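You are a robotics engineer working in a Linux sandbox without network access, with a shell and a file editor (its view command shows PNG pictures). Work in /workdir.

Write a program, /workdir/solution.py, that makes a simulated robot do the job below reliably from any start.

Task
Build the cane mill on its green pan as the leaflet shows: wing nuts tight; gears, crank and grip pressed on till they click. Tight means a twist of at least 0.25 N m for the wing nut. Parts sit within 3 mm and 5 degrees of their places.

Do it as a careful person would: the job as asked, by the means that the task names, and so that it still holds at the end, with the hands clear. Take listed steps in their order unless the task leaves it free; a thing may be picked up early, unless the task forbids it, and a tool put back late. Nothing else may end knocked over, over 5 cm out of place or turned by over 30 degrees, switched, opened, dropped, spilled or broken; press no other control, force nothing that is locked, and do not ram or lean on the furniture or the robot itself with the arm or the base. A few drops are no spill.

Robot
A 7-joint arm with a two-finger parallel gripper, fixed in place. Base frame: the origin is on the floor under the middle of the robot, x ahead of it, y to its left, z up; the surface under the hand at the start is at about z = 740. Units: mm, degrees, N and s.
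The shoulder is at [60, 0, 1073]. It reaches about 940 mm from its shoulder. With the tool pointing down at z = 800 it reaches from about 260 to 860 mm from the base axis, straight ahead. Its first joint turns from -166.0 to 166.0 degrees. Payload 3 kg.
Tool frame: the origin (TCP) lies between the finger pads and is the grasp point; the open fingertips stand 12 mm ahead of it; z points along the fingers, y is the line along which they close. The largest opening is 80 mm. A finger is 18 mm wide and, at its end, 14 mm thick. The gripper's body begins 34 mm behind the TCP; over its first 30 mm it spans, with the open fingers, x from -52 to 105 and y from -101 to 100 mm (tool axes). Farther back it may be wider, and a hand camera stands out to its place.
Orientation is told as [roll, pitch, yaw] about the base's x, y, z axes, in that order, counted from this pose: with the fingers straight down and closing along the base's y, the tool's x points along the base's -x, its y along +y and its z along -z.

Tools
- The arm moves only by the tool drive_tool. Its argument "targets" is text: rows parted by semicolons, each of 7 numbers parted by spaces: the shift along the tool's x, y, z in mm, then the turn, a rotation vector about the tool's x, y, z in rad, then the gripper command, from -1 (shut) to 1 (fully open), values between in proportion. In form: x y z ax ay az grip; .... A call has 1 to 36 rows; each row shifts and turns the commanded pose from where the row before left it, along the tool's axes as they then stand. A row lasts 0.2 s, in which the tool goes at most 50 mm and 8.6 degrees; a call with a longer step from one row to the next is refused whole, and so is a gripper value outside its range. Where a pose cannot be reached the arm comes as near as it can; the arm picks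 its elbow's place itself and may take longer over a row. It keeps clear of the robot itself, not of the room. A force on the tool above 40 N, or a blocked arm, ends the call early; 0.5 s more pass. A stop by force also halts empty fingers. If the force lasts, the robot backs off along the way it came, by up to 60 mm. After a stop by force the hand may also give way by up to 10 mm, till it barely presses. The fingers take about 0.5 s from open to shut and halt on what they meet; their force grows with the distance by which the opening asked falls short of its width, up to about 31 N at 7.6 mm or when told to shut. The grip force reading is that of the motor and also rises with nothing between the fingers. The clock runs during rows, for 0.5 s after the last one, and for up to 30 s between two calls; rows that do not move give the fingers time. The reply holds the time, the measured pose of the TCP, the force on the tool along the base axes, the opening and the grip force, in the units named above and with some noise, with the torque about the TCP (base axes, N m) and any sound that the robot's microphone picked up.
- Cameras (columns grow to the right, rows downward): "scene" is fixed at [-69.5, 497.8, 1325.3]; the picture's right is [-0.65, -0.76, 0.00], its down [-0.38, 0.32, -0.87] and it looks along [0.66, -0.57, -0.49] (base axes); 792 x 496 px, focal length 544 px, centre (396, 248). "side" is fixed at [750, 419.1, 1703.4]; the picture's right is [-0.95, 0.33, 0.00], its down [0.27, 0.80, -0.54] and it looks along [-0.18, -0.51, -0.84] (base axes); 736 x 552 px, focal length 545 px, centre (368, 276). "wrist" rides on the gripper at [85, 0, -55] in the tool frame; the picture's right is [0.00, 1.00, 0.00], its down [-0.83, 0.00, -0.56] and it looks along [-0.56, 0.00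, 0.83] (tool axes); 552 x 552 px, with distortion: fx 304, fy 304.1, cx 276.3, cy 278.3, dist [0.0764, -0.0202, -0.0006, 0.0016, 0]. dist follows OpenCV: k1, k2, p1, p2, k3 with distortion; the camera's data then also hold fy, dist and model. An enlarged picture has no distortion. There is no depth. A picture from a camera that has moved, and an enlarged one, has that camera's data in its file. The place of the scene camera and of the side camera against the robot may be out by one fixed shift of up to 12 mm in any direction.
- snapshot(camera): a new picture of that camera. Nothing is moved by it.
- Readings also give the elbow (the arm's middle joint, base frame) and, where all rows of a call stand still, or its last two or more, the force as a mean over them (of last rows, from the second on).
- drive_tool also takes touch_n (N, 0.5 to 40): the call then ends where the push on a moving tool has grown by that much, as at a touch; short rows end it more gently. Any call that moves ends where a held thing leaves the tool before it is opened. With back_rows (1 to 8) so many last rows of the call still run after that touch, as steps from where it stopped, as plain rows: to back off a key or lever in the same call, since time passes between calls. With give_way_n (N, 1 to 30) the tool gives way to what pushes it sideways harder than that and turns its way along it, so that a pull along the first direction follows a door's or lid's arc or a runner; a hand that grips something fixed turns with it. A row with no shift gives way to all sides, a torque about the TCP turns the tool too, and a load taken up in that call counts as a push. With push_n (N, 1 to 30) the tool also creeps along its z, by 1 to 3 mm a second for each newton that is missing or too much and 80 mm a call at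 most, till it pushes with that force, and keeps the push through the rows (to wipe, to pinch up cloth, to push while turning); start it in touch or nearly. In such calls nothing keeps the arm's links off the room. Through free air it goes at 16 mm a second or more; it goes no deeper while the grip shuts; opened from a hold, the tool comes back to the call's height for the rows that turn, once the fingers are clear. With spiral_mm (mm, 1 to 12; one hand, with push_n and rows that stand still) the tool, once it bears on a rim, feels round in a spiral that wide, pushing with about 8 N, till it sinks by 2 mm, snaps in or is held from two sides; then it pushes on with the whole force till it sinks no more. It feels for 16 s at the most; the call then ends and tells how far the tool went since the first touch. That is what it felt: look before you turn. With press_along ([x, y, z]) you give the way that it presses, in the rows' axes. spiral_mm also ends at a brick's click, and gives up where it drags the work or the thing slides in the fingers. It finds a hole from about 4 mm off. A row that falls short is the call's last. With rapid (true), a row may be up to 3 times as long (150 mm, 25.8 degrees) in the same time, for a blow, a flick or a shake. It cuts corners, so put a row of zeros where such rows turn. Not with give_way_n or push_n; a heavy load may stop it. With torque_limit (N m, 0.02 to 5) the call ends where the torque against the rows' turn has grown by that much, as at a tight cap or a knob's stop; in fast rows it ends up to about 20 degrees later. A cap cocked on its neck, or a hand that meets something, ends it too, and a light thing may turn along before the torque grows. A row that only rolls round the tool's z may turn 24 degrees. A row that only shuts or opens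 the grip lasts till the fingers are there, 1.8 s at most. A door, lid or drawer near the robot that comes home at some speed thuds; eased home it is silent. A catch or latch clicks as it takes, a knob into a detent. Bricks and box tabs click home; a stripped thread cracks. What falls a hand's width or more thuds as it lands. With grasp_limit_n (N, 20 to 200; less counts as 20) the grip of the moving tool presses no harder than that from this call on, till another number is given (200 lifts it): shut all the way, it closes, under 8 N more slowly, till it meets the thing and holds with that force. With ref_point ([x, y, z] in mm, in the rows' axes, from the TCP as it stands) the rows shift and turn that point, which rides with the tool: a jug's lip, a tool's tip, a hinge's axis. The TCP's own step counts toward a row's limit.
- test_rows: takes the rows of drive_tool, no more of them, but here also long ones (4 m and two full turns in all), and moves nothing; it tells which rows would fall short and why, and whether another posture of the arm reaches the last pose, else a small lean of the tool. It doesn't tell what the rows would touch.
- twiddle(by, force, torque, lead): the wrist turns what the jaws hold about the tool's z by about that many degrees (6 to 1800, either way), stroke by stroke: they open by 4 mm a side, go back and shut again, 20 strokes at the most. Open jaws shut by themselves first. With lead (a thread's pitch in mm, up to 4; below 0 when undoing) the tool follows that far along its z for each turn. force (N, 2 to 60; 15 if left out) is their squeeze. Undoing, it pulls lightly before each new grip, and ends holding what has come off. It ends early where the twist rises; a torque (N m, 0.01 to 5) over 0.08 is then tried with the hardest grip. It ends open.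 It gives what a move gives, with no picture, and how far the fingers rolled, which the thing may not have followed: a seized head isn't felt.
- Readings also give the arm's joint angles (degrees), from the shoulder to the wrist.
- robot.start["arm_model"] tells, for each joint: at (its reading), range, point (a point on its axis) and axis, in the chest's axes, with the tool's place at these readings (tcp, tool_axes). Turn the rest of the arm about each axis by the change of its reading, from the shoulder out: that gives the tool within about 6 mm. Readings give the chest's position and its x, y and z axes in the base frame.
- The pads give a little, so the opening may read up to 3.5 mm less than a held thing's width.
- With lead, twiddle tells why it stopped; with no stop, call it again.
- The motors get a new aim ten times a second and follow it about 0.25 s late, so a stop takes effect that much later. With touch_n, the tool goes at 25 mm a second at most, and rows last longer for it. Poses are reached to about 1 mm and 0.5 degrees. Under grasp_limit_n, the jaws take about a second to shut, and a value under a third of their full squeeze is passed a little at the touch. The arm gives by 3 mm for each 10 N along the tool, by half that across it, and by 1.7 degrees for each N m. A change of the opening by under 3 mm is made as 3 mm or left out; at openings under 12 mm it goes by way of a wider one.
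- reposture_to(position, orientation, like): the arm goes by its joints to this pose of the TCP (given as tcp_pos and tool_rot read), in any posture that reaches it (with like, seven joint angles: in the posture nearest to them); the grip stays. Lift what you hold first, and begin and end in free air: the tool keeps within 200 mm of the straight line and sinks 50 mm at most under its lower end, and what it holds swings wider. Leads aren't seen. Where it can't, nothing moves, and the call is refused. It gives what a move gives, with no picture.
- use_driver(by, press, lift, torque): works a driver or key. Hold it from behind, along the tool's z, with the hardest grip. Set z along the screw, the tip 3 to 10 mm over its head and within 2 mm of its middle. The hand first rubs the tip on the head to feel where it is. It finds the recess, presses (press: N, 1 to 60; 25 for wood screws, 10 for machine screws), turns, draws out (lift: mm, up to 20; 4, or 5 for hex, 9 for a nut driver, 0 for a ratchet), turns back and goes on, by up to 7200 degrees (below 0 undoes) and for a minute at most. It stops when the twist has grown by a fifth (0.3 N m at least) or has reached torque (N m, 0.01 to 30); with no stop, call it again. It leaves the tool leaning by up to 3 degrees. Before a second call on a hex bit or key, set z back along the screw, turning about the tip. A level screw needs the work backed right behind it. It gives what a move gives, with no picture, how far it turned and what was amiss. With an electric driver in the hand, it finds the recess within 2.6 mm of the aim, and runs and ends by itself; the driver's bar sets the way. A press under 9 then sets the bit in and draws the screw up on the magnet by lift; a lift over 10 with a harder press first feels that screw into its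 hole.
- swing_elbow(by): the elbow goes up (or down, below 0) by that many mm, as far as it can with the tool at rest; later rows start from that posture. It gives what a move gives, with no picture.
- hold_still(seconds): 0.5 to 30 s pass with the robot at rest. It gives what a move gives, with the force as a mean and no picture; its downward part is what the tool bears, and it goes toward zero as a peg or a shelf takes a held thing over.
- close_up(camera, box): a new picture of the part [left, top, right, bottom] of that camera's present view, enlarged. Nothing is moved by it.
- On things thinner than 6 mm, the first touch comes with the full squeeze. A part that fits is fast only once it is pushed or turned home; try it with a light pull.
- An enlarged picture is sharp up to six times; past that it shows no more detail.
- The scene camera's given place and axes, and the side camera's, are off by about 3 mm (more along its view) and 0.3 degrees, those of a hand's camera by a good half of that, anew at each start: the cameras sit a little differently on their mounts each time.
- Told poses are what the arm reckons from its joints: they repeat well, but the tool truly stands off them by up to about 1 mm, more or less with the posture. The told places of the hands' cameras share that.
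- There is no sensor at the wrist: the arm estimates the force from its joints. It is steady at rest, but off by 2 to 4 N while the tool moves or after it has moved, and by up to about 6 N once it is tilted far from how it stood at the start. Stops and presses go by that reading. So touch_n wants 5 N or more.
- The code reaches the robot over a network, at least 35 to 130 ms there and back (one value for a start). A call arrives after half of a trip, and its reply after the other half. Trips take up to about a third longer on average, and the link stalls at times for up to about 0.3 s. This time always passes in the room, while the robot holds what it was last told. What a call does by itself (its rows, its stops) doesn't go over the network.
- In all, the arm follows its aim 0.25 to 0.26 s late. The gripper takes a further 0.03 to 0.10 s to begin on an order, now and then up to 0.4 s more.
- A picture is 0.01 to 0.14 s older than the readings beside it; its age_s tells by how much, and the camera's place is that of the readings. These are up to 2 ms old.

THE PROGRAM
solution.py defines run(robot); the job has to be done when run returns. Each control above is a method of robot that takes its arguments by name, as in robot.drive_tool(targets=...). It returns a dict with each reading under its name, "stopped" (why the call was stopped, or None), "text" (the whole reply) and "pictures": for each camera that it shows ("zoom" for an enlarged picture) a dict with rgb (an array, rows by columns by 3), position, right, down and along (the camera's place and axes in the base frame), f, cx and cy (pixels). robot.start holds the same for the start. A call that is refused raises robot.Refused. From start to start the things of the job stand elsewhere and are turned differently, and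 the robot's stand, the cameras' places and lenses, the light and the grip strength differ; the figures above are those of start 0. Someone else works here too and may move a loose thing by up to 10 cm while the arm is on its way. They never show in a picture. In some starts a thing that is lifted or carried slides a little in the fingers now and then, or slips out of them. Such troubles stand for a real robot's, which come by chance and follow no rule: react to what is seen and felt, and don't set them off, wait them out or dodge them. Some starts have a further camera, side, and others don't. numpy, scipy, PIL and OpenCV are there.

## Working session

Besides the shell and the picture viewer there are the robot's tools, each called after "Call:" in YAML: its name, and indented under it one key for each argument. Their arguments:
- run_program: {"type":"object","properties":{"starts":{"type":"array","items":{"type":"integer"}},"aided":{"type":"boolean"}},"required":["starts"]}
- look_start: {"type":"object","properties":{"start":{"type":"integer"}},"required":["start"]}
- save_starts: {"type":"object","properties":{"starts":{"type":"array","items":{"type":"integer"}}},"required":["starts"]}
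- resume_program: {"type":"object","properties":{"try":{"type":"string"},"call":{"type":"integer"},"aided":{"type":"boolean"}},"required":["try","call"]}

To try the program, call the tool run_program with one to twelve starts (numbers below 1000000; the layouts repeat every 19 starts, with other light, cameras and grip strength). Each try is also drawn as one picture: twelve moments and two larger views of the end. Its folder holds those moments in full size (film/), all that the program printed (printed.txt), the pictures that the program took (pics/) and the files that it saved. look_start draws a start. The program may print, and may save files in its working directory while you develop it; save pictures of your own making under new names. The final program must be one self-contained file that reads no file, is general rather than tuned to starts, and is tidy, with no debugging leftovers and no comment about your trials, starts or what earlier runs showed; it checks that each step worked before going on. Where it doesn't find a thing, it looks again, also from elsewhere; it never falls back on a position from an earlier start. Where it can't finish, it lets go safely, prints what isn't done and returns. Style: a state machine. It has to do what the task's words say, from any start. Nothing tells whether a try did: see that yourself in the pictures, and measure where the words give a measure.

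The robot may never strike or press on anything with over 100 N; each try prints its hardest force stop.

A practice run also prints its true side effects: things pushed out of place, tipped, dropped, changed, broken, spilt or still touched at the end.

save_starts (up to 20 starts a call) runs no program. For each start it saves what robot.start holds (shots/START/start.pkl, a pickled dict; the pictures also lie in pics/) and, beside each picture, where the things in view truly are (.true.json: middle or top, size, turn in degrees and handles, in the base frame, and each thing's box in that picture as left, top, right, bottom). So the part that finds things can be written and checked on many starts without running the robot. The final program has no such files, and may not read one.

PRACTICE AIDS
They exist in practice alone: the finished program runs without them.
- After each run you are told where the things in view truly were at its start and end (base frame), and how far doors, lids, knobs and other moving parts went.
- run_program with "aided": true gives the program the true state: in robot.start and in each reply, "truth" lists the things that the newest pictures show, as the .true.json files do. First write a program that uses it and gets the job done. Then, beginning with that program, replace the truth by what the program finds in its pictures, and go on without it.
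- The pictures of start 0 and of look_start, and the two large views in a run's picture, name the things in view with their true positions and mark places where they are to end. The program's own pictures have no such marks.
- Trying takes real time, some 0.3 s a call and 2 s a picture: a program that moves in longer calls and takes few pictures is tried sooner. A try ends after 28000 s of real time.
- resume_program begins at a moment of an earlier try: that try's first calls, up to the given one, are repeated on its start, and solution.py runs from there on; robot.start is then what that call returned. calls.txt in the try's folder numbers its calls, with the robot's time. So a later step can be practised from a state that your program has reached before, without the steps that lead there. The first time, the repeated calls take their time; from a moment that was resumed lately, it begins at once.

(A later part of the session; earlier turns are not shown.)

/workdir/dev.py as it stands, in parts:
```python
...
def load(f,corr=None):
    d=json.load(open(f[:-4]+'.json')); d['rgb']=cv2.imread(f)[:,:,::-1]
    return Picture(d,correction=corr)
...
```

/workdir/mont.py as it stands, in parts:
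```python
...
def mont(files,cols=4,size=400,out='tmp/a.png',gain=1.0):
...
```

```bash
cd /workdir; ls; ls src exp runs; wc -l src/*; cat src/10_geometry.py
```

```text
__pycache__
build.sh
dev.py
exp
lib0.py
mont.py
pics
runs
shots
solution.py
src
start0
stitch.py
tmp
exp:
e1.py

runs:
002_start11
003_start11
004_start15
005_start0
006_start0
007_start9

src:
10_geometry.py
30_vision.py
40_arm.py
  213 src/10_geometry.py
  159 src/30_vision.py
   82 src/40_arm.py
  454 total
"""Builds the small cane mill on its green pan, in the order of the leaflet.

Poses are 4 x 4 matrices; units are mm, degrees, N and s.
"""
import itertools
import math

import cv2
import numpy as np
from scipy.spatial.transform import Rotation

TABLE_Z = 740.0
X, Y, Z = np.eye(3)


# ---------------------------------------------------------------- poses

def pose(rot=None, at=(0, 0, 0)):
    T = np.eye(4)
    if rot is not None:
        T[:3, :3] = rot
    T[:3, 3] = at
    return T


def shift(x, y, z):
    return pose(at=(x, y, z))


def turn(axis, degrees):
    return pose(Rotation.from_rotvec(np.asarray(axis) * math.radians(degrees)).as_matrix())


def screw(v):
    """Pose from a shift (mm) and a rotation vector (rad)."""
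    return pose(Rotation.from_rotvec(v[3:]).as_matrix(), v[:3])


def unscrew(T):
    return np.r_[T[:3, 3], Rotation.from_matrix(T[:3, :3]).as_rotvec()]


def inverse(T):
    return pose(T[:3, :3].T, -T[:3, :3].T @ T[:3, 3])


def carry(T, points):
    return np.asarray(points) @ T[:3, :3].T + T[:3, 3]


def unit(v):
    v = np.asarray(v, float)
    return v / np.maximum(np.linalg.norm(v, axis=-1, keepdims=True), 1e-9)


def heading(v):
    return math.degrees(math.atan2(v[1], v[0]))


def wrap(degrees, period=360.0):
    return (degrees + period / 2) % period - period / 2


def angle(a, b):
    return math.degrees(math.acos(np.clip(unit(a) @ unit(b), -1, 1)))


def raised(T, dz):
    return shift(0, 0, dz) @ T


def about(point, T):
    """The turn T, made about a point instead of the origin."""
    return pose(at=point) @ T @ pose(at=-np.asarray(point))


def swing(a, b):
    """The least turn that takes direction a to direction b."""
    return turn(unit(np.cross(a, b)), angle(a, b))


def gap(A, B):
    """Distance and angle between two poses."""
    v = unscrew(inverse(A) @ B)
    return np.linalg.norm(v[:3]), math.degrees(np.linalg.norm(v[3:]))


# ---------------------------------------------------------------- shapes

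TABLE, RED, PALE, GREEN, BRASS, STEEL, OTHER = range(7)


def circle(r, z, x=0.0, y=0.0, n=32):
    a = np.arange(n) * 2 * np.pi / n
    return np.column_stack([x + r * np.cos(a), y + r * np.sin(a), np.full(n, float(z))])


class Solid:
    """A convex body stretched over rings of corners that run anticlockwise."""

    def __init__(self, colour, rings, place=np.eye(4), outline=True):
        self.colour, self.outline = colour, outline
        self.rings = v = carry(place, np.array(rings, float))
        w = np.roll(v, -1, 1)
        sides = unit(np.cross(w[:-1] + w[1:] - v[:-1] - v[1:], v[1:] + w[1:] - v[:-1] - w[:-1]))
        cap = np.broadcast_to(place[:3, 2], (1,) + v.shape[1:])
        faces = np.concatenate([-cap, sides, cap])
        rims = np.stack([v, w, faces[:-1], faces[1:]], 2)
        seams = np.stack([v[:-1], v[1:], np.roll(sides, 1, 1), sides], 2)
        self.edges = np.concatenate([rims.reshape(-1, 4, 3), seams.reshape(-1, 4, 3)])
        self.normals = np.vstack([sides.reshape(-1, 3), -cap[0, :1], cap[0, :1]])
        self.corners = v.reshape(-1, 3)
        self.offsets = (self.corners @ self.normals.T).max(0)

    def distance(self, points):
        return (points @ self.normals.T - self.offsets).max(-1)

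    def skin(self, spacing):
        """Points spread over the surface."""
        v, middle = self.rings, self.rings.mean(1, keepdims=True)
        rings = [middle[0] + 0 * v[0], *v, middle[-1] + 0 * v[-1]]
        points = []
        for a, b in zip(rings[:-1], rings[1:]):
            for t in np.linspace(0, 1, int(np.linalg.norm(b - a, axis=1).max() / spacing) + 2):
                ring = a + t * (b - a)
                step = np.roll(ring, -1, 0) - ring
                s = np.linspace(0, 1, int(np.linalg.norm(step, axis=1).max() / spacing) + 2)
                points.append((ring + s[:, None, None] * step).reshape(-1, 3))
        points = np.vstack(points)
        return points[np.unique(np.round(points / (0.7 * spacing)), axis=0, return_index=True)[1]]


def lathe(colour, profile, x=0.0, y=0.0, n=32, **more):
    return Solid(colour, [circle(r, z, x, y, n) for r, z in profile], **more)


def prism(colour, polygon, z0, z1, **more):
    return Solid(colour, [[(x, y, z) for x, y in polygon] for z in (z0, z1)], **more)


def block(colour, x0, x1, y0, y1, z0, z1, **more):
    return prism(colour, [(x0, y0), (x1, y0), (x1, y1), (x0, y1)], z0, z1, **more)


def rim(r, z, x=0.0, y=0.0, facing=1.0):
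    """The edge of a hole or a mark on a level face."""
    v = circle(r, z, x, y)
    normal = np.broadcast_to(facing * Z, v.shape)
    return np.stack([v, np.roll(v, -1, 0), normal, normal], 1)


class Shape:
    """A rigid thing made of convex solids, with the edges that a picture can show of it."""

    def __init__(self, solids, rims=(), spacing=2.0):
        self.solids = solids
        self.normals = np.vstack([s.normals for s in solids]).astype(np.float32)
        self.offsets = np.concatenate([s.offsets for s in solids]).astype(np.float32)
        self.starts = np.cumsum([0] + [len(s.offsets) for s in solids[:-1]])
        self.corners = np.vstack([s.corners for s in solids])
        low, high = self.corners.min(0), self.corners.max(0)
        self.middle = (low + high) / 2
        self.radius = np.linalg.norm(self.corners - self.middle, axis=1).max()
        found = [self._sample(s.edges, spacing, s) for s in solids if s.outline]
        found += [self._sample(r, spacing, None) for r in rims]
        if found:
            self.points, self.tangents, self.left, self.right, self.sharp = (
                np.concatenate(column) for column in zip(*found))
        self._skins = {}

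    def _sample(self, edges, spacing, solid):
        count = (np.linalg.norm(edges[:, 1] - edges[:, 0], axis=1) / spacing + 0.863).astype(int)
        count = np.maximum(count, 1)
        a, b, left, right = np.repeat(edges, count, 0).transpose(1, 0, 2)
        t = np.concatenate([(np.arange(n) + 0.5) / n for n in count])
        points = a + t[:, None] * (b - a)
        keep = np.ones(len(points), bool)
        for other in self.solids:
            if solid is not None and other is not solid and other.colour == solid.colour:
                keep &= other.distance(points) > 0.05
        sharp = (np.sum(left * right, 1) < 0.75) | (solid is None)
        return points[keep], unit(b - a)[keep], left[keep], right[keep], sharp[keep]

    def skin(self, spacing):
        if spacing not in self._skins:
            self._skins[spacing] = np.vstack([s.skin(spacing) for s in self.solids])
        return self._skins[spacing]

    def distance(self, points):
        """Distance of points from the shape: never too large, below 0 inside."""
        planes = points.astype(np.float32) @ self.normals.T - self.offsets
        return np.maximum.reduceat(planes, self.starts, 1).min(1)

    def hides(self, points, eye):
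        """Which of the points lie behind the shape, seen from the eye."""
        rays = eye - points
        t = np.clip(np.sum((self.middle - points) * rays, 1) / np.sum(rays * rays, 1), 0, 1)
        near = np.linalg.norm(points + t[:, None] * rays - self.middle, axis=1) < self.radius
        hidden = np.zeros(len(points), bool)
        if near.any():
            a = points[near].astype(np.float32) @ self.normals.T - self.offsets + 0.25
            b = rays[near].astype(np.float32) @ self.normals.T
            t = -a / np.where(np.abs(b) < 1e-6, 1e-6, b)
            enter = np.maximum.reduceat(np.where(b <= -1e-6, t, 0), self.starts, 1)
            leave = np.minimum.reduceat(np.where(b > -1e-6, t, 1), self.starts, 1)
            hidden[near] = (np.maximum(enter, 0) < np.minimum(leave, 1)).any(1)
        return hidden

    def contour(self, eye):
        """Indices of the edge points that face the eye as a corner or an outline."""
        rays = unit(eye - self.points)
        left, right = np.sum(self.left * rays, 1), np.sum(self.right * rays, 1)
        return np.flatnonzero(np.where(self.sharp, np.maximum(left, right) > 0.03, left * right < 0))
```

```bash
cd /workdir; cat src/30_vision.py src/40_arm.py; cat dev.py mont.py; cat exp/e1.py; cat build.sh
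```

```text
# ---------------------------------------------------------------- pictures

class Picture:
    """An undistorted picture with its camera's pose as told by the robot."""

    def __init__(self, data, tool=None, opening=None, correction=None):
        axes = Rotation.from_matrix(np.column_stack([data["right"], data["down"], data["along"]]))
        self.told = pose(axes.as_matrix(), data["position"])
        self.camera = self.told if correction is None else self.told @ correction
        self.f, self.centre = data["f"], np.array([data["cx"], data["cy"]]) - 0.5
        self.tool, self.opening = tool, opening
        self.rgb = np.ascontiguousarray(data["rgb"])
        self.size = np.array(self.rgb.shape[1::-1])
        self._tones = None

    @property
    def eye(self):
        return self.camera[:3, 3]

    @property
    def tones(self):
        """Brightness and two colour differences of each pixel."""
        if self._tones is None:
            r, g, b = cv2.GaussianBlur(self.rgb.astype(np.float32), (0, 0), 0.9).transpose(2, 0, 1)
            self._tones = np.dstack([(r + 2 * g + b) / 4, r - g, b - g])
        return self._tones

    def project(self, points):
        local = (np.asarray(points) - self.eye) @ self.camera[:3, :3]
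        return self.centre + self.f * local[..., :2] / np.maximum(local[..., 2:], 5.0)

    def shows(self, pixels, margin=0):
        return np.all((pixels >= margin) & (pixels <= self.size - 1 - margin), -1)

    def ground(self, pixels, z):
        """Where the rays through these pixels meet the level z."""
        flat = (np.asarray(pixels, float) - self.centre) / self.f
        rays = flat @ self.camera[:3, :2].T + self.camera[:3, 2]
        return self.eye + rays * ((z - self.eye[2]) / np.minimum(rays[..., 2:], -1e-3))

    def silhouette(self, shape, T, colour=None):
        mask = np.zeros(self.rgb.shape[:2], np.uint8)
        for solid in shape.solids:
            if colour is None or solid.colour == colour:
                pixels = np.clip(self.project(carry(T, solid.corners)), -4000, 4000)
                cv2.fillConvexPoly(mask, cv2.convexHull((pixels * 8).astype(np.int32)), 1, shift=3)
        return mask


# ---------------------------------------------------------------- fitting shapes to edges

EDGE_WEIGHTS = np.array([1.0, 1.5, 1.5], np.float32)
EDGE_FLOOR = 0.009


class Trace:
    """The visible edge points of a shape in one picture, and the picture's edges beside them."""

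    def __init__(self, picture, shape, T, reach, hiders=(), most=400):
        self.picture = picture
        eye = carry(inverse(T), picture.eye)
        index = shape.contour(eye)
        pixels = picture.project(carry(T, shape.points[index]))
        index = index[picture.shows(pixels, 4)]
        if len(index) > 2 * most:
            index = index[np.linspace(0, len(index) - 1, 2 * most).astype(int)]
        index = index[~shape.hides(shape.points[index], eye)]
        self.unhidden = len(index)
        for other, place in hiders:
            back = inverse(place)
            index = index[~other.hides(carry(back @ T, shape.points[index]), carry(back, picture.eye))]
        world = carry(T, shape.points[index])
        pixels = picture.project(world)
        along = picture.project(world + shape.tangents[index] @ T[:3, :3].T) - pixels
        scale = picture.f / np.maximum((world - picture.eye) @ picture.camera[:3, 2], 5.0)
        keep = np.linalg.norm(along, axis=1) > 0.15 * scale
        self.index, self.pixels, self.scale = index[keep], pixels[keep], scale[keep]
        self.points = shape.points[self.index]
        along = unit(along[keep])
        self.across = along[:, ::-1] * (1, -1)
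        self.found, self.strength = np.zeros((2, len(self.index), 3))
        if len(self.index):
            self._search(along, reach)

    def _search(self, along, reach):
        """Finds the three clearest edges across each point, as offsets in pixels."""
        half = int(np.clip(reach * np.median(self.scale), 3, 60)) + 2
        steps = np.arange(-half, half + 1)
        profile = 0
        for side in (-1.5, 0, 1.5):
            grid = (self.pixels + side * along)[:, None] + steps[:, None] * self.across[:, None]
            profile = profile + cv2.remap(self.picture.tones, grid.astype(np.float32), None,
                                          cv2.INTER_LINEAR, borderMode=cv2.BORDER_REPLICATE)
        slope = np.linalg.norm((profile[:, 2:] - profile[:, :-2]) * EDGE_WEIGHTS, axis=2) / 6
        before, here, after = slope[:, :-2], slope[:, 1:-1], slope[:, 2:]
        contrast = here / (profile[:, 2:-2, 0] / 3 + 30)
        grain = 1.5 * np.percentile(slope, 25, axis=1, keepdims=True)
        peaks = np.where((here > before) & (here >= after) & (here > grain) & (contrast > EDGE_FLOOR), contrast, 0)
        offsets = steps[2:-2] + (before - after) / np.minimum(2 * (before - 2 * here + after), -1e-9)
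        best = np.argsort(-peaks, 1)[:, :3]
        self.found = np.take_along_axis(offsets, best, 1)
        self.strength = np.minimum(np.take_along_axis(peaks, best, 1) / (4 * EDGE_FLOOR), 1)

    def offsets(self, pixels):
        return np.sum((pixels - self.pixels) * self.across, -1)

    def misfit(self, T, width):
        """Distance (mm) of each point from the edge that suits it best, and that edge's weight."""
        error = (self.offsets(self.picture.project(carry(T, self.points)))[:, None] - self.found)
        error = error / self.scale[:, None]
        width = np.maximum(width, 0.6 / self.scale)[:, None]
        weight = self.strength / (1 + (error / width) ** 2) ** 2
        rows, best = np.arange(len(error)), weight.argmax(1)
        return error[rows, best], weight[rows, best]

    def gradient(self, T):
        """How each misfit changes with a shift of its point, in the base frame."""
        rays = carry(T, self.points) - self.picture.eye
        axes = self.picture.camera[:3, :3]
        across = self.across @ axes[:, :2].T
        return across - np.outer(np.sum(across * rays, 1) / (rays @ axes[:, 2]), axes[:, 2])


ON_TABLE = (1e3, 1e3, 0.5, 0.3, 0.3, 1e3)
FREE = (1e3, 1e3, 1e3, 1e3, 1e3, 1e3)


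def fit(shape, T, pictures, slack=ON_TABLE, reaches=(6, 3, 1.5), hiders=lambda picture: (), axes=np.eye(3)):
    """Pose of a shape that lays its edges on those of the pictures, and how well it does (0 to 1).

    slack tells how far (mm, degrees) the pose is expected to lie from T, along and about the axes.
    """
    start, traces = T, []
    spread = np.minimum(slack, (60, 60, 60, 60, 60, 60)) * np.repeat([1, math.pi / 180], 3)
    prior = np.kron(np.eye(2), axes.T) / spread[:, None]
    for reach in reaches:
        traces = [Trace(p, shape, T, reach, hiders(p)) for p in pictures]
        traces = [t for t in traces if len(t.index)]
        if not traces:
            return T, 0.0
        for width in reach * np.array([0.7, 0.5, 0.35, 0.25, 0.2]):
            middle = carry(T, shape.middle)
            drift = np.r_[middle - carry(start, shape.middle), unscrew(T @ inverse(start))[3:]]
            H, g = prior.T @ prior, prior.T @ prior @ drift
            for trace in traces:
                error, weight = trace.misfit(T, width)
                push = trace.gradient(T)
                J = np.hstack([push, np.cross(carry(T, trace.points) - middle, push)])
                weight = weight * min(1.0, 100 / len(weight)) / (0.5 + width) ** 2
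                H, g = H + J.T @ (J * weight[:, None]), g + J.T @ (error * weight)
            T = about(middle, screw(-np.linalg.solve(H, g))) @ T
    return T, agreement(traces, T)


def agreement(traces, T):
    weights = np.concatenate([t.misfit(T, 0.8)[1] for t in traces])
    return float(weights.sum() / (len(weights) + 10))


# ---------------------------------------------------------------- the arm

POINTING_DOWN = np.diag([-1.0, 1.0, -1.0])
OPEN = 80.0


def tool_pose(at, yaw=0.0, pitch=0.0, roll=0.0):
    return pose(Rotation.from_euler("xyz", (roll, pitch, yaw), degrees=True).as_matrix() @ POINTING_DOWN, at)


class Kinematics:
    """The arm's joints, worked for many poses at once."""

    def __init__(self, start):
        model = start["arm_model"]
        chest = pose(np.array(start["chest axes"], float).T, start["chest position"])
        self.rest = np.radians(model["at"])
        self.low, self.high = np.radians(model["range"]).T
        self.points = carry(chest, model["point"])
        self.axes = unit(np.array(model["axis"]) @ chest[:3, :3].T)
        self.tool = chest @ pose(np.array(model["tool_axes"]).T, model["tcp"])

    def forward(self, q):
        """The points and axes of the joints, and the tool's pose."""
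        R, p = np.tile(np.eye(3), (len(q), 1, 1)), np.zeros((len(q), 3))
        points, axes = [], []
        for point, axis, by in zip(self.points, self.axes, (q - self.rest).T):
            points.append(R @ point + p)
            axes.append(R @ axis)
            K = np.cross(np.eye(3), axis)
            R = R @ (np.eye(3) + np.sin(by)[:, None, None] * K + (1 - np.cos(by))[:, None, None] * (K @ K))
            p = points[-1] - R @ point
        T = np.tile(np.eye(4), (len(q), 1, 1))
        T[:, :3, :3], T[:, :3, 3] = R @ self.tool[:3, :3], R @ self.tool[:3, 3] + p
        return np.stack(points, 1), np.stack(axes, 1), T

    def _converge(self, goals, q, pull, rounds=40):
        """Joint angles near q for the goals, whether they reach them, and how freely the tool moves there."""
        q, lever = q.copy(), 200.0
        middle, half = (self.low + self.high)[:6] / 2, (self.high - self.low)[:6] / 2
        for i in range(rounds):
            points, axes, T = self.forward(q)
            pointing = T[:, :3, 2]
            error = np.hstack([goals[:, :3, 3] - T[:, :3, 3], lever * (goals[:, :3, 2] - pointing)])
            J = np.concatenate([np.cross(axes, T[:, None, :3, 3] - points),
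                                lever * np.cross(axes, pointing[:, None])], 2)[:, :6]
            normal = J @ J.transpose(0, 2, 1)
            drift = -0.4 * ((q[:, :6] - middle) / half) ** 9 - q[:, :6] * (0, 0, 0.3, 0, 0.05, 0)
            drift *= pull * (i < rounds - 10)
            left = error - np.einsum("nij,ni->nj", J, drift)
            damping = (20 + 0.1 * np.sum(error ** 2, 1))[:, None, None] * np.eye(6)
            step = drift + np.linalg.solve(normal + damping, J @ left[..., None])[..., 0]
            q[:, :6] = np.clip(q[:, :6] + np.clip(step, -0.3, 0.3), self.low[:6], self.high[:6])
        roll = np.arctan2(np.sum(goals[:, :3, 0] * T[:, :3, 1], 1), np.sum(goals[:, :3, 0] * T[:, :3, 0], 1))
        centre = (self.low[6] + self.high[6]) / 2
        q[:, 6] = centre + (q[:, 6] + roll - centre + np.pi) % (2 * np.pi) - np.pi
        return q, np.linalg.norm(error, axis=1) < 1.0, np.sqrt(np.abs(np.linalg.eigvalsh(normal)[:, 1]))

    def _strain(self, q, reached, freedom):
        """How awkward each posture is; infinite where it is of no use."""
        margin = np.degrees(np.minimum(q - self.low, self.high - q)).min(1)
        strain = (np.abs(q[:, 2]) + 0.3 * np.abs(q[:, 4]) + np.maximum(0, 20 - margin) / 10
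                  + np.maximum(0, 70 - freedom) / 25)
        return np.where(reached & (margin > 4) & (q[:, 3] > math.radians(31)), strain, np.inf)

    def solve(self, goals):
        """The easiest posture for each tool pose, and its strain."""
        goals = np.asarray(goals).reshape(-1, 4, 4)
        seeds = np.radians([[0, 20, 0, 105, 0, 55, 0], [-20, 20, 30, 105, 70, 60, 0], [20, 20, -30, 105, -70, 60, 0]])
        q = np.tile(seeds, (len(goals), 1))
        q[:, 0] += np.repeat(np.arctan2(goals[:, 1, 3], goals[:, 0, 3] - self.points[0, 0]), len(seeds))
        q, reached, freedom = self._converge(np.repeat(goals, len(seeds), 0), q, 1.0)
        strain = self._strain(q, reached, freedom).reshape(len(goals), -1)
        best = strain.argmin(1)
        return q[np.arange(len(goals)) * len(seeds) + best], strain.min(1)

    def follow(self, goals, q):
        """The postures that the arm passes into from q on a short straight way, and their strain."""
        after, reached, freedom = self._converge(np.asarray(goals).reshape(-1, 4, 4), q, 0.2, 24)
        return after, self._strain(after, reached & (np.abs(after - q).max(1) < 1.2), freedom)
"""dev helpers: load src modules into one namespace, draw overlays"""
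import glob,json,pickle,sys,time
exec(compile(''.join(open(f).read() for f in sorted(glob.glob('/workdir/src/*.py'))),'solution_src','exec'))
from mont import mont
np.set_printoptions(precision=2,suppress=True,linewidth=180)
def load(f,corr=None):
    d=json.load(open(f[:-4]+'.json')); d['rgb']=cv2.imread(f)[:,:,::-1]
    return Picture(d,correction=corr)
def overlay(p,items,hiders=(),im=None,s=1):
    if im is None: im=cv2.resize(p.rgb[:,:,::-1].copy(),None,fx=s,fy=s,interpolation=cv2.INTER_CUBIC)
    for shape,T in items:
        t=Trace(p,shape,T,1.5,hiders,most=2000)
        if not len(t.index): continue
        e,w=t.misfit(T,0.8)
        for q,ww in zip(t.pixels,w):
            q=(q+.5)*s-.5
            cv2.circle(im,(int(q[0]*8),int(q[1]*8)),8,(0,255,0) if ww>.4 else (255,0,255),-1,cv2.LINE_AA,3)
    return im
def paramfit(build,params,free,obs,iters=(3,2,1.5,1,1),fixcam=False,corr=np.eye(4),slack=None):
    """obs: list of [pictures, T]; fits shape params, poses and camera correction"""
    params=dict(params); obs=[list(o) for o in obs]; n=len(free); N=n+6+6*len(obs)
    T0=[o[1] for o in obs]
    for reach in iters:
        shape=build(**params); ds=[]
        for k in free:
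            s2=build(**{**params,k:params[k]+1e-3})
            ds.append((s2.points-shape.points)/1e-3 if s2.points.shape==shape.points.shape else 0*shape.points)
            if s2.points.shape!=shape.points.shape: print('topology',k)
        H=np.eye(N)*1e-2; g=np.zeros(N)
        for i,(pics,T) in enumerate(obs):
            o=n+6+6*i
            if slack is not None:
                w=1/(np.array(slack)*np.repeat([1,np.pi/180],3))**2; H[o:o+6,o:o+6]+=np.diag(w)
                g[o:o+6]+=w*np.r_[T[:3,3]-T0[i][:3,3],unscrew(T@inverse(T0[i]))[3:]]
            for p in pics:
                p.camera=p.told@corr
                t=Trace(p,shape,T,reach,most=1500)
                if not len(t.index): continue
                e,w=t.misfit(T,reach*.4); push=t.gradient(T); W=carry(T,t.points)
                J=np.zeros((len(e),N))
                for j,d in enumerate(ds): J[:,j]=np.sum(push*(d[t.index]@T[:3,:3].T),1)
                if not fixcam: J[:,n:n+3]=-push@p.camera[:3,:3]; J[:,n+3:n+6]=-np.cross(W-p.eye,push)@p.camera[:3,:3]
                J[:,o:o+3]=push; J[:,o+3:o+6]=np.cross(W-T[:3,3],push)
                H+=J.T@(J*w[:,None]); g+=J.T@(e*w)
        x=-np.linalg.solve(H,g)
        for j,k in enumerate(free): params[k]+=x[j]
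        corr=corr@screw(x[n:n+6])
        for i,ob in enumerate(obs): ob[1]=about(ob[1][:3,3],screw(x[n+6+6*i:n+12+6*i]))@ob[1]
    for pics,T in obs:
        for p in pics: p.camera=p.told@corr
    return params,obs,corr
import cv2,sys,glob,numpy as np
def mont(files,cols=4,size=400,out='tmp/a.png',gain=1.0):
    ims=[]
    for f in files:
        im=cv2.imread(f) if isinstance(f,str) else f
        h,w=im.shape[:2]; s=size/max(h,w)
        im=cv2.resize(im,(int(round(w*s)),int(round(h*s))),interpolation=cv2.INTER_AREA if s<1 else cv2.INTER_CUBIC)
        im=np.clip(im*gain,0,255).astype(np.uint8)
        if isinstance(f,str): cv2.putText(im,f.split('/')[-1][:-4],(4,16),0,.5,(0,0,255),1)
        ims.append(im)
    H=max(i.shape[0] for i in ims); W=max(i.shape[1] for i in ims)
    ims=[cv2.copyMakeBorder(i,0,H-i.shape[0],0,W-i.shape[1],0) for i in ims]
    while len(ims)%cols: ims.append(np.zeros_like(ims[0]))
    cv2.imwrite(out,np.vstack([np.hstack(ims[k:k+cols]) for k in range(0,len(ims),cols)]))
if __name__=='__main__':
    mont(sys.argv[3:],int(sys.argv[1]),int(sys.argv[2]))
import pickle,time
CAM_P=np.array([85.3,0,-55.8]); CAM_A=np.array([-0.5622,0,0.827])
def run(robot):
    K=Kinematics(robot.start); out=[]
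    def T(r): return tool_pose(r['tcp_pos'],*r['tool_rot'][::-1])
    def repo(G):
        q,st=K.solve([G])
        if not np.isfinite(st[0]): return None
        rpy=Rotation.from_matrix(G[:3,:3]@POINTING_DOWN).as_euler('xyz',degrees=True)
        try: r=robot.reposture_to(position=[float(v) for v in G[:3,3]],orientation=[float(v) for v in rpy],like=[float(v) for v in np.degrees(q[0])])
        except robot.Refused as e: print('refused',e); return None
        print('repo',r['clock'],np.round(unscrew(inverse(G)@T(r))*np.repeat([1,57.3],3),2),np.round(np.degrees(q[0])),r['joint angles'],r['stopped'])
        return r
    r=repo(tool_pose((550,0,1120))); print(r['text'])
    for row in ['0 0 0 0 0 0 1']*2+['0.3 0 0 0 0 0 1']*5+['-0.3 0 0 0 0 0 1']*5+['0 0.3 0 0 0 0 1']*4+['0 -0.3 0 0 0 0 1']*4+['0 0 0.3 0 0 0 1']*4+['0 0 -0.3 0 0 0 1']*4+['0 0 0 0.004 0 0 1']*3+['0 0 0 0 0 0.004 1']*3+['20 0 0 0 0 0 1','0 0 0 0 0 0 1','-20 0 0 0 0 0 1','0 0 0 0 0 0 1']:
        r=robot.drive_tool(targets=row); print(row,r['clock'],r['tcp_pos'],r['tool_rot'],r['contact_force'])
    print(robot.test_rows(targets='-100 0 0 0 0 0 1; -400 0 0 0 0 0 1; 400 0 0 0 0 0 1'))
    def view(tag,P,d,yaw,pitch,size,info=None):
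        R=tool_pose((0,0,0),yaw,pitch)[:3,:3]
        while True:
            p=P-d*(R@CAM_A)-R@CAM_P
            if p[2]>975: break
            d+=10
        r=repo(pose(R,p))
        if r is None: return
        h=int(min(275,max(46,304*size/2/d)))
        z=robot.close_up(camera='wrist',box=[276-h,276-h,276+h,276+h])
        out.append((tag,z['pictures']['zoom'],r,info))
    B=np.array([600,30,790.])
    for d,yaw,pitch,size in ((250,0,20,400),(450,0,20,420),(300,90,5,380),(300,-80,5,380),(350,170,-5,400),(420,0,-15,420),(230,40,30,300),(330,-40,-10,400)):
        view('base',B,d,yaw,pitch,size)
    seen=set()
    for t in robot.start['truth']:
        if (t['name'],t['tilt']>45) in seen: continue
        seen.add((t['name'],t['tilt']>45))
        P=np.array(t['centre']); az=heading(P)
        for yaw,pitch in ((0,25),(0,-15),(80,-15),(-80,-15),(0,0)):
            view(t['name'],P,240,az+yaw,pitch,max(t['size'])*1.3,t)
    for g in (1,0,-0.5):
        r=robot.drive_tool(targets='0 0 0 0 0 0 %f'%g); r=robot.hold_still(seconds=0.5)
        for box in ([0,0,552,552],[100,250,452,552]):
            z=robot.close_up(camera='wrist',box=box); print(z['text'],r['grip_width'])
            out.append(('fingers',z['pictures']['zoom'],r,None))
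    pickle.dump((robot.start,out),open('out.pkl','wb'))
#!/bin/bash
# usage: build.sh [extra file]  -> solution.py
cd /workdir; cat src/*.py $@ > solution.py; python3 -m py_compile solution.py
```

```bash
cd /workdir; python3 - <<'E'
from dev import *
start,out=pickle.load(open('runs/007_start9/out.pkl','rb'))
for i,(tag,z,r,info) in enumerate(out):
    print(i,tag,z['f'],r['tcp_pos'],r['tool_rot'])
for t in start['truth']: print(t)
ims=[z['rgb'][:,:,::-1].copy() for tag,z,r,info in out]
for i,im in enumerate(ims): cv2.putText(im,str(i),(5,40),0,1.3,(0,0,255),3)
mont(ims,10,190)
E
```

```text
0 base 399.1 [592.3, 29.6, 979.5] [0.1, 20.1, -0.1]
1 base 604.2 [550.7, 29.7, 1144.6] [0.2, 19.8, -0.1]
2 base 448.3 [600.2, -36.8, 988.9] [-0.3, 5.1, 90.1]
3 base 448.3 [588.1, 95.7, 988.9] [0.3, 4.8, -80.0]
4 base 495.5 [729.4, 6.9, 1013.6] [0.2, -5.0, 170.3]
5 base 527.9 [619.6, 45.8, 978.6] [0.2, 29.8, 40.1]
6 base 467.0 [495.5, 117.3, 987.0] [0.2, -10.2, -40.0]
7 side roller 1139.0 [600.1, 365.6, 977.0] [0.0, -15.0, 31.5]
8 side roller 981.6 [676.2, 411.7, 975.2] [-0.2, 0.0, 31.4]
9 side roller 798.4 [738.7, 84.1, 979.8] [-0.2, 25.1, 6.3]
10 side roller 948.6 [589.7, 65.7, 980.1] [0.1, -15.0, 6.2]
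11 side roller 948.6 [718.0, -56.2, 980.6] [0.2, -14.8, 86.4]
12 side roller 948.6 [688.3, 213.6, 980.4] [0.0, -15.1, -73.6]
13 side roller 829.4 [661.2, 73.7, 977.4] [0.2, 0.0, 6.4]
14 drive roller 756.4 [653.2, 280.9, 979.2] [-0.3, -14.8, 23.4]
15 drive roller 756.4 [794.3, 209.3, 979.4] [-0.1, -15.0, 103.4]
16 drive roller 756.4 [698.9, 431.3, 979.6] [0.1, -15.0, -56.8]
17 drive roller 679.3 [710.3, 304.8, 981.7] [0.2, -0.1, 23.2]
18 spacer sleeve 1203.3 [544.3, 401.2, 976.0] [-0.3, 24.7, 36.3]
19 spacer sleeve 1475.3 [412.2, 303.3, 980.1] [-0.2, -15.1, 36.2]
20 spacer sleeve 1475.3 [603.8, 256.4, 979.3] [0.0, -15.1, 116.4]
21 spacer sleeve 1475.3 [425.8, 499.6, 979.4] [0.1, -15.0, -43.4]
22 spacer sleeve 1295.1 [473.2, 347.8, 979.9] [-0.1, -0.2, 36.2]
23 mill bridge 576.1 [465.7, -278.2, 979.3] [0.0, -15.1, -30.8]
24 mill bridge 576.1 [507.9, -539.9, 979.9] [0.1, -15.1, 49.3]
25 mill bridge 576.1 [716.2, -191.1, 979.5] [-0.1, -15.1, -110.8]
26 mill bridge 492.8 [552.0, -329.6, 975.6] [0.0, -0.1, -30.7]
27 juice strainer 1827.8 [330.8, 90.8, 975.0] [-0.2, 24.9, 15.1]
28 juice strainer 1827.8 [345.6, -107.7, 979.2] [-0.1, -15.0, 95.1]
29 wing nut 1827.8 [358.8, 343.7, 980.2] [0.2, 25.1, 43.7]
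30 wing nut 1827.8 [471.7, 170.9, 980.5] [-0.2, -15.0, 123.8]
31 wing nut 1827.8 [280.6, 268.8, 976.4] [0.0, 0.0, 43.7]
32 brass gear 1827.8 [428.2, -275.0, 983.2] [-0.1, 24.9, -32.8]
33 brass gear 1827.8 [291.0, -419.9, 976.6] [-0.1, -15.0, 47.3]
34 brass gear 1827.8 [337.1, -216.3, 979.8] [0.1, -0.1, -32.7]
35 steel gear 1827.8 [698.7, -96.9, 980.7] [0.1, 25.1, -8.0]
36 steel gear 1827.8 [492.4, -68.2, 981.4] [-0.1, -15.0, -7.9]
37 steel gear 1827.8 [632.7, -292.6, 981.0] [0.0, -15.0, 72.1]
38 steel gear 1827.8 [688.5, 109.0, 981.3] [-0.1, -15.1, -87.8]
39 steel gear 1827.8 [591.7, -82.4, 976.9] [-0.2, 0.0, -7.9]
40 mill crank 1004.3 [288.2, -116.0, 981.1] [0.0, 24.8, -21.8]
41 mill crank 1256.9 [177.2, -289.9, 980.9] [0.0, -15.0, 58.2]
42 crank grip 1827.8 [576.4, -224.8, 976.7] [0.1, -15.1, -21.4]
43 crank grip 1827.8 [658.0, -466.2, 976.9] [0.0, -14.7, 58.9]
44 crank grip 1827.8 [800.5, -101.9, 976.7] [-0.2, -15.1, -101.5]
45 crank grip 1827.8 [662.3, -259.0, 979.0] [-0.1, -0.1, -21.4]
46 peg board 1139.0 [532.4, 355.7, 983.2] [0.0, 25.0, 33.6]
47 peg board 1402.9 [365.8, 244.5, 976.9] [0.0, -15.2, 33.7]
48 peg board 1402.9 [610.2, 173.4, 977.0] [0.2, -15.1, 113.7]
49 peg board 1220.9 [441.6, 296.3, 979.2] [0.2, 0.2, 33.8]
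50 roller rack 576.1 [637.1, 368.3, 978.2] [-0.2, 25.0, 30.1]
51 roller rack 718.9 [456.6, 264.1, 978.2] [0.0, -15.1, 29.8]
52 roller rack 718.9 [705.2, 173.5, 978.4] [-0.1, -14.9, 110.0]
53 roller rack 718.9 [503.3, 525.2, 978.3] [0.2, -15.2, -50.2]
54 roller rack 630.1 [539.0, 311.2, 982.7] [0.3, 0.0, 30.1]
55 fingers 318.0 [538.6, 311.3, 982.9] [0.2, 0.0, 30.0]
56 fingers 487.7 [538.6, 311.3, 982.9] [0.2, 0.0, 30.0]
57 fingers 318.0 [538.6, 311.3, 982.9] [0.2, 0.0, 30.0]
58 fingers 487.7 [538.6, 311.3, 982.9] [0.2, 0.0, 30.0]
59 fingers 318.0 [538.6, 311.3, 982.9] [0.2, 0.0, 30.0]
60 fingers 487.7 [538.6, 311.3, 982.9] [0.2, 0.0, 30.0]
{'name': 'side roller', 'centre': [757.0, 461.0, 767.0], 'size': [54.0, 54.0, 140.0], 'yaw': -83.0, 'tilt': 90, 'foot_top_z': [730.0, 803.0]}
{'name': 'side roller', 'centre': [727.0, 81.0, 810.0], 'size': [54.0, 54.0, 140.0], 'yaw': -57.0, 'tilt': 0, 'foot_top_z': [740.0, 880.0]}
{'name': 'drive roller', 'centre': [766.0, 329.0, 822.0], 'size': [54.0, 54.0, 165.0], 'yaw': -7.0, 'tilt': 0, 'foot_top_z': [740.0, 905.0]}
{'name': 'spacer sleeve', 'centre': [536.0, 394.0, 796.0], 'size': [22.0, 22.0, 96.0], 'yaw': -98.0, 'tilt': 0, 'foot_top_z': [748.0, 844.0]}
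{'name': 'spacer sleeve', 'centre': [525.0, 315.0, 796.0], 'size': [22.0, 22.0, 96.0], 'yaw': -98.0, 'tilt': 0, 'foot_top_z': [748.0, 844.0]}
{'name': 'mill bridge', 'centre': [643.0, -384.0, 750.0], 'size': [300.0, 46.0, 20.0], 'yaw': -88.0, 'tilt': 0, 'foot_top_z': [740.0, 760.0]}
{'name': 'juice strainer', 'centre': [327.0, 90.0, 756.0], 'size': [42.0, 42.0, 32.0], 'yaw': 18.0, 'tilt': 0, 'foot_top_z': [740.0, 772.0]}
{'name': 'wing nut', 'centre': [357.0, 342.0, 751.0], 'size': [48.0, 20.0, 23.0], 'yaw': -140.0, 'tilt': 0, 'foot_top_z': [740.0, 763.0]}
{'name': 'wing nut', 'centre': [436.0, 291.0, 751.0], 'size': [48.0, 20.0, 23.0], 'yaw': -153.0, 'tilt': 0, 'foot_top_z': [740.0, 763.0]}
{'name': 'brass gear', 'centre': [426.0, -274.0, 754.0], 'size': [63.0, 63.0, 28.0], 'yaw': 85.0, 'tilt': 0, 'foot_top_z': [740.0, 768.0]}
{'name': 'steel gear', 'centre': [696.0, -97.0, 752.0], 'size': [63.0, 63.0, 25.0], 'yaw': 100.0, 'tilt': 0, 'foot_top_z': [740.0, 765.0]}
{'name': 'steel gear', 'centre': [400.0, -389.0, 752.0], 'size': [63.0, 63.0, 25.0], 'yaw': 64.0, 'tilt': 0, 'foot_top_z': [740.0, 765.0]}
{'name': 'mill crank', 'centre': [286.0, -115.0, 752.0], 'size': [137.0, 30.0, 42.0], 'yaw': -108.0, 'tilt': 90, 'foot_top_z': [734.0, 771.0]}
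{'name': 'crank grip', 'centre': [761.0, -297.0, 754.0], 'size': [30.0, 30.0, 58.0], 'yaw': -168.0, 'tilt': 88, 'foot_top_z': [738.0, 770.0]}
{'name': 'peg board', 'centre': [530.0, 355.0, 754.0], 'size': [120.0, 40.0, 28.0], 'yaw': -98.0, 'tilt': 0, 'foot_top_z': [740.0, 768.0]}
{'name': 'roller rack', 'centre': [635.0, 367.0, 749.0], 'size': [240.0, 60.0, 19.0], 'yaw': -87.0, 'tilt': 0, 'foot_top_z': [740.0, 759.0]}
```

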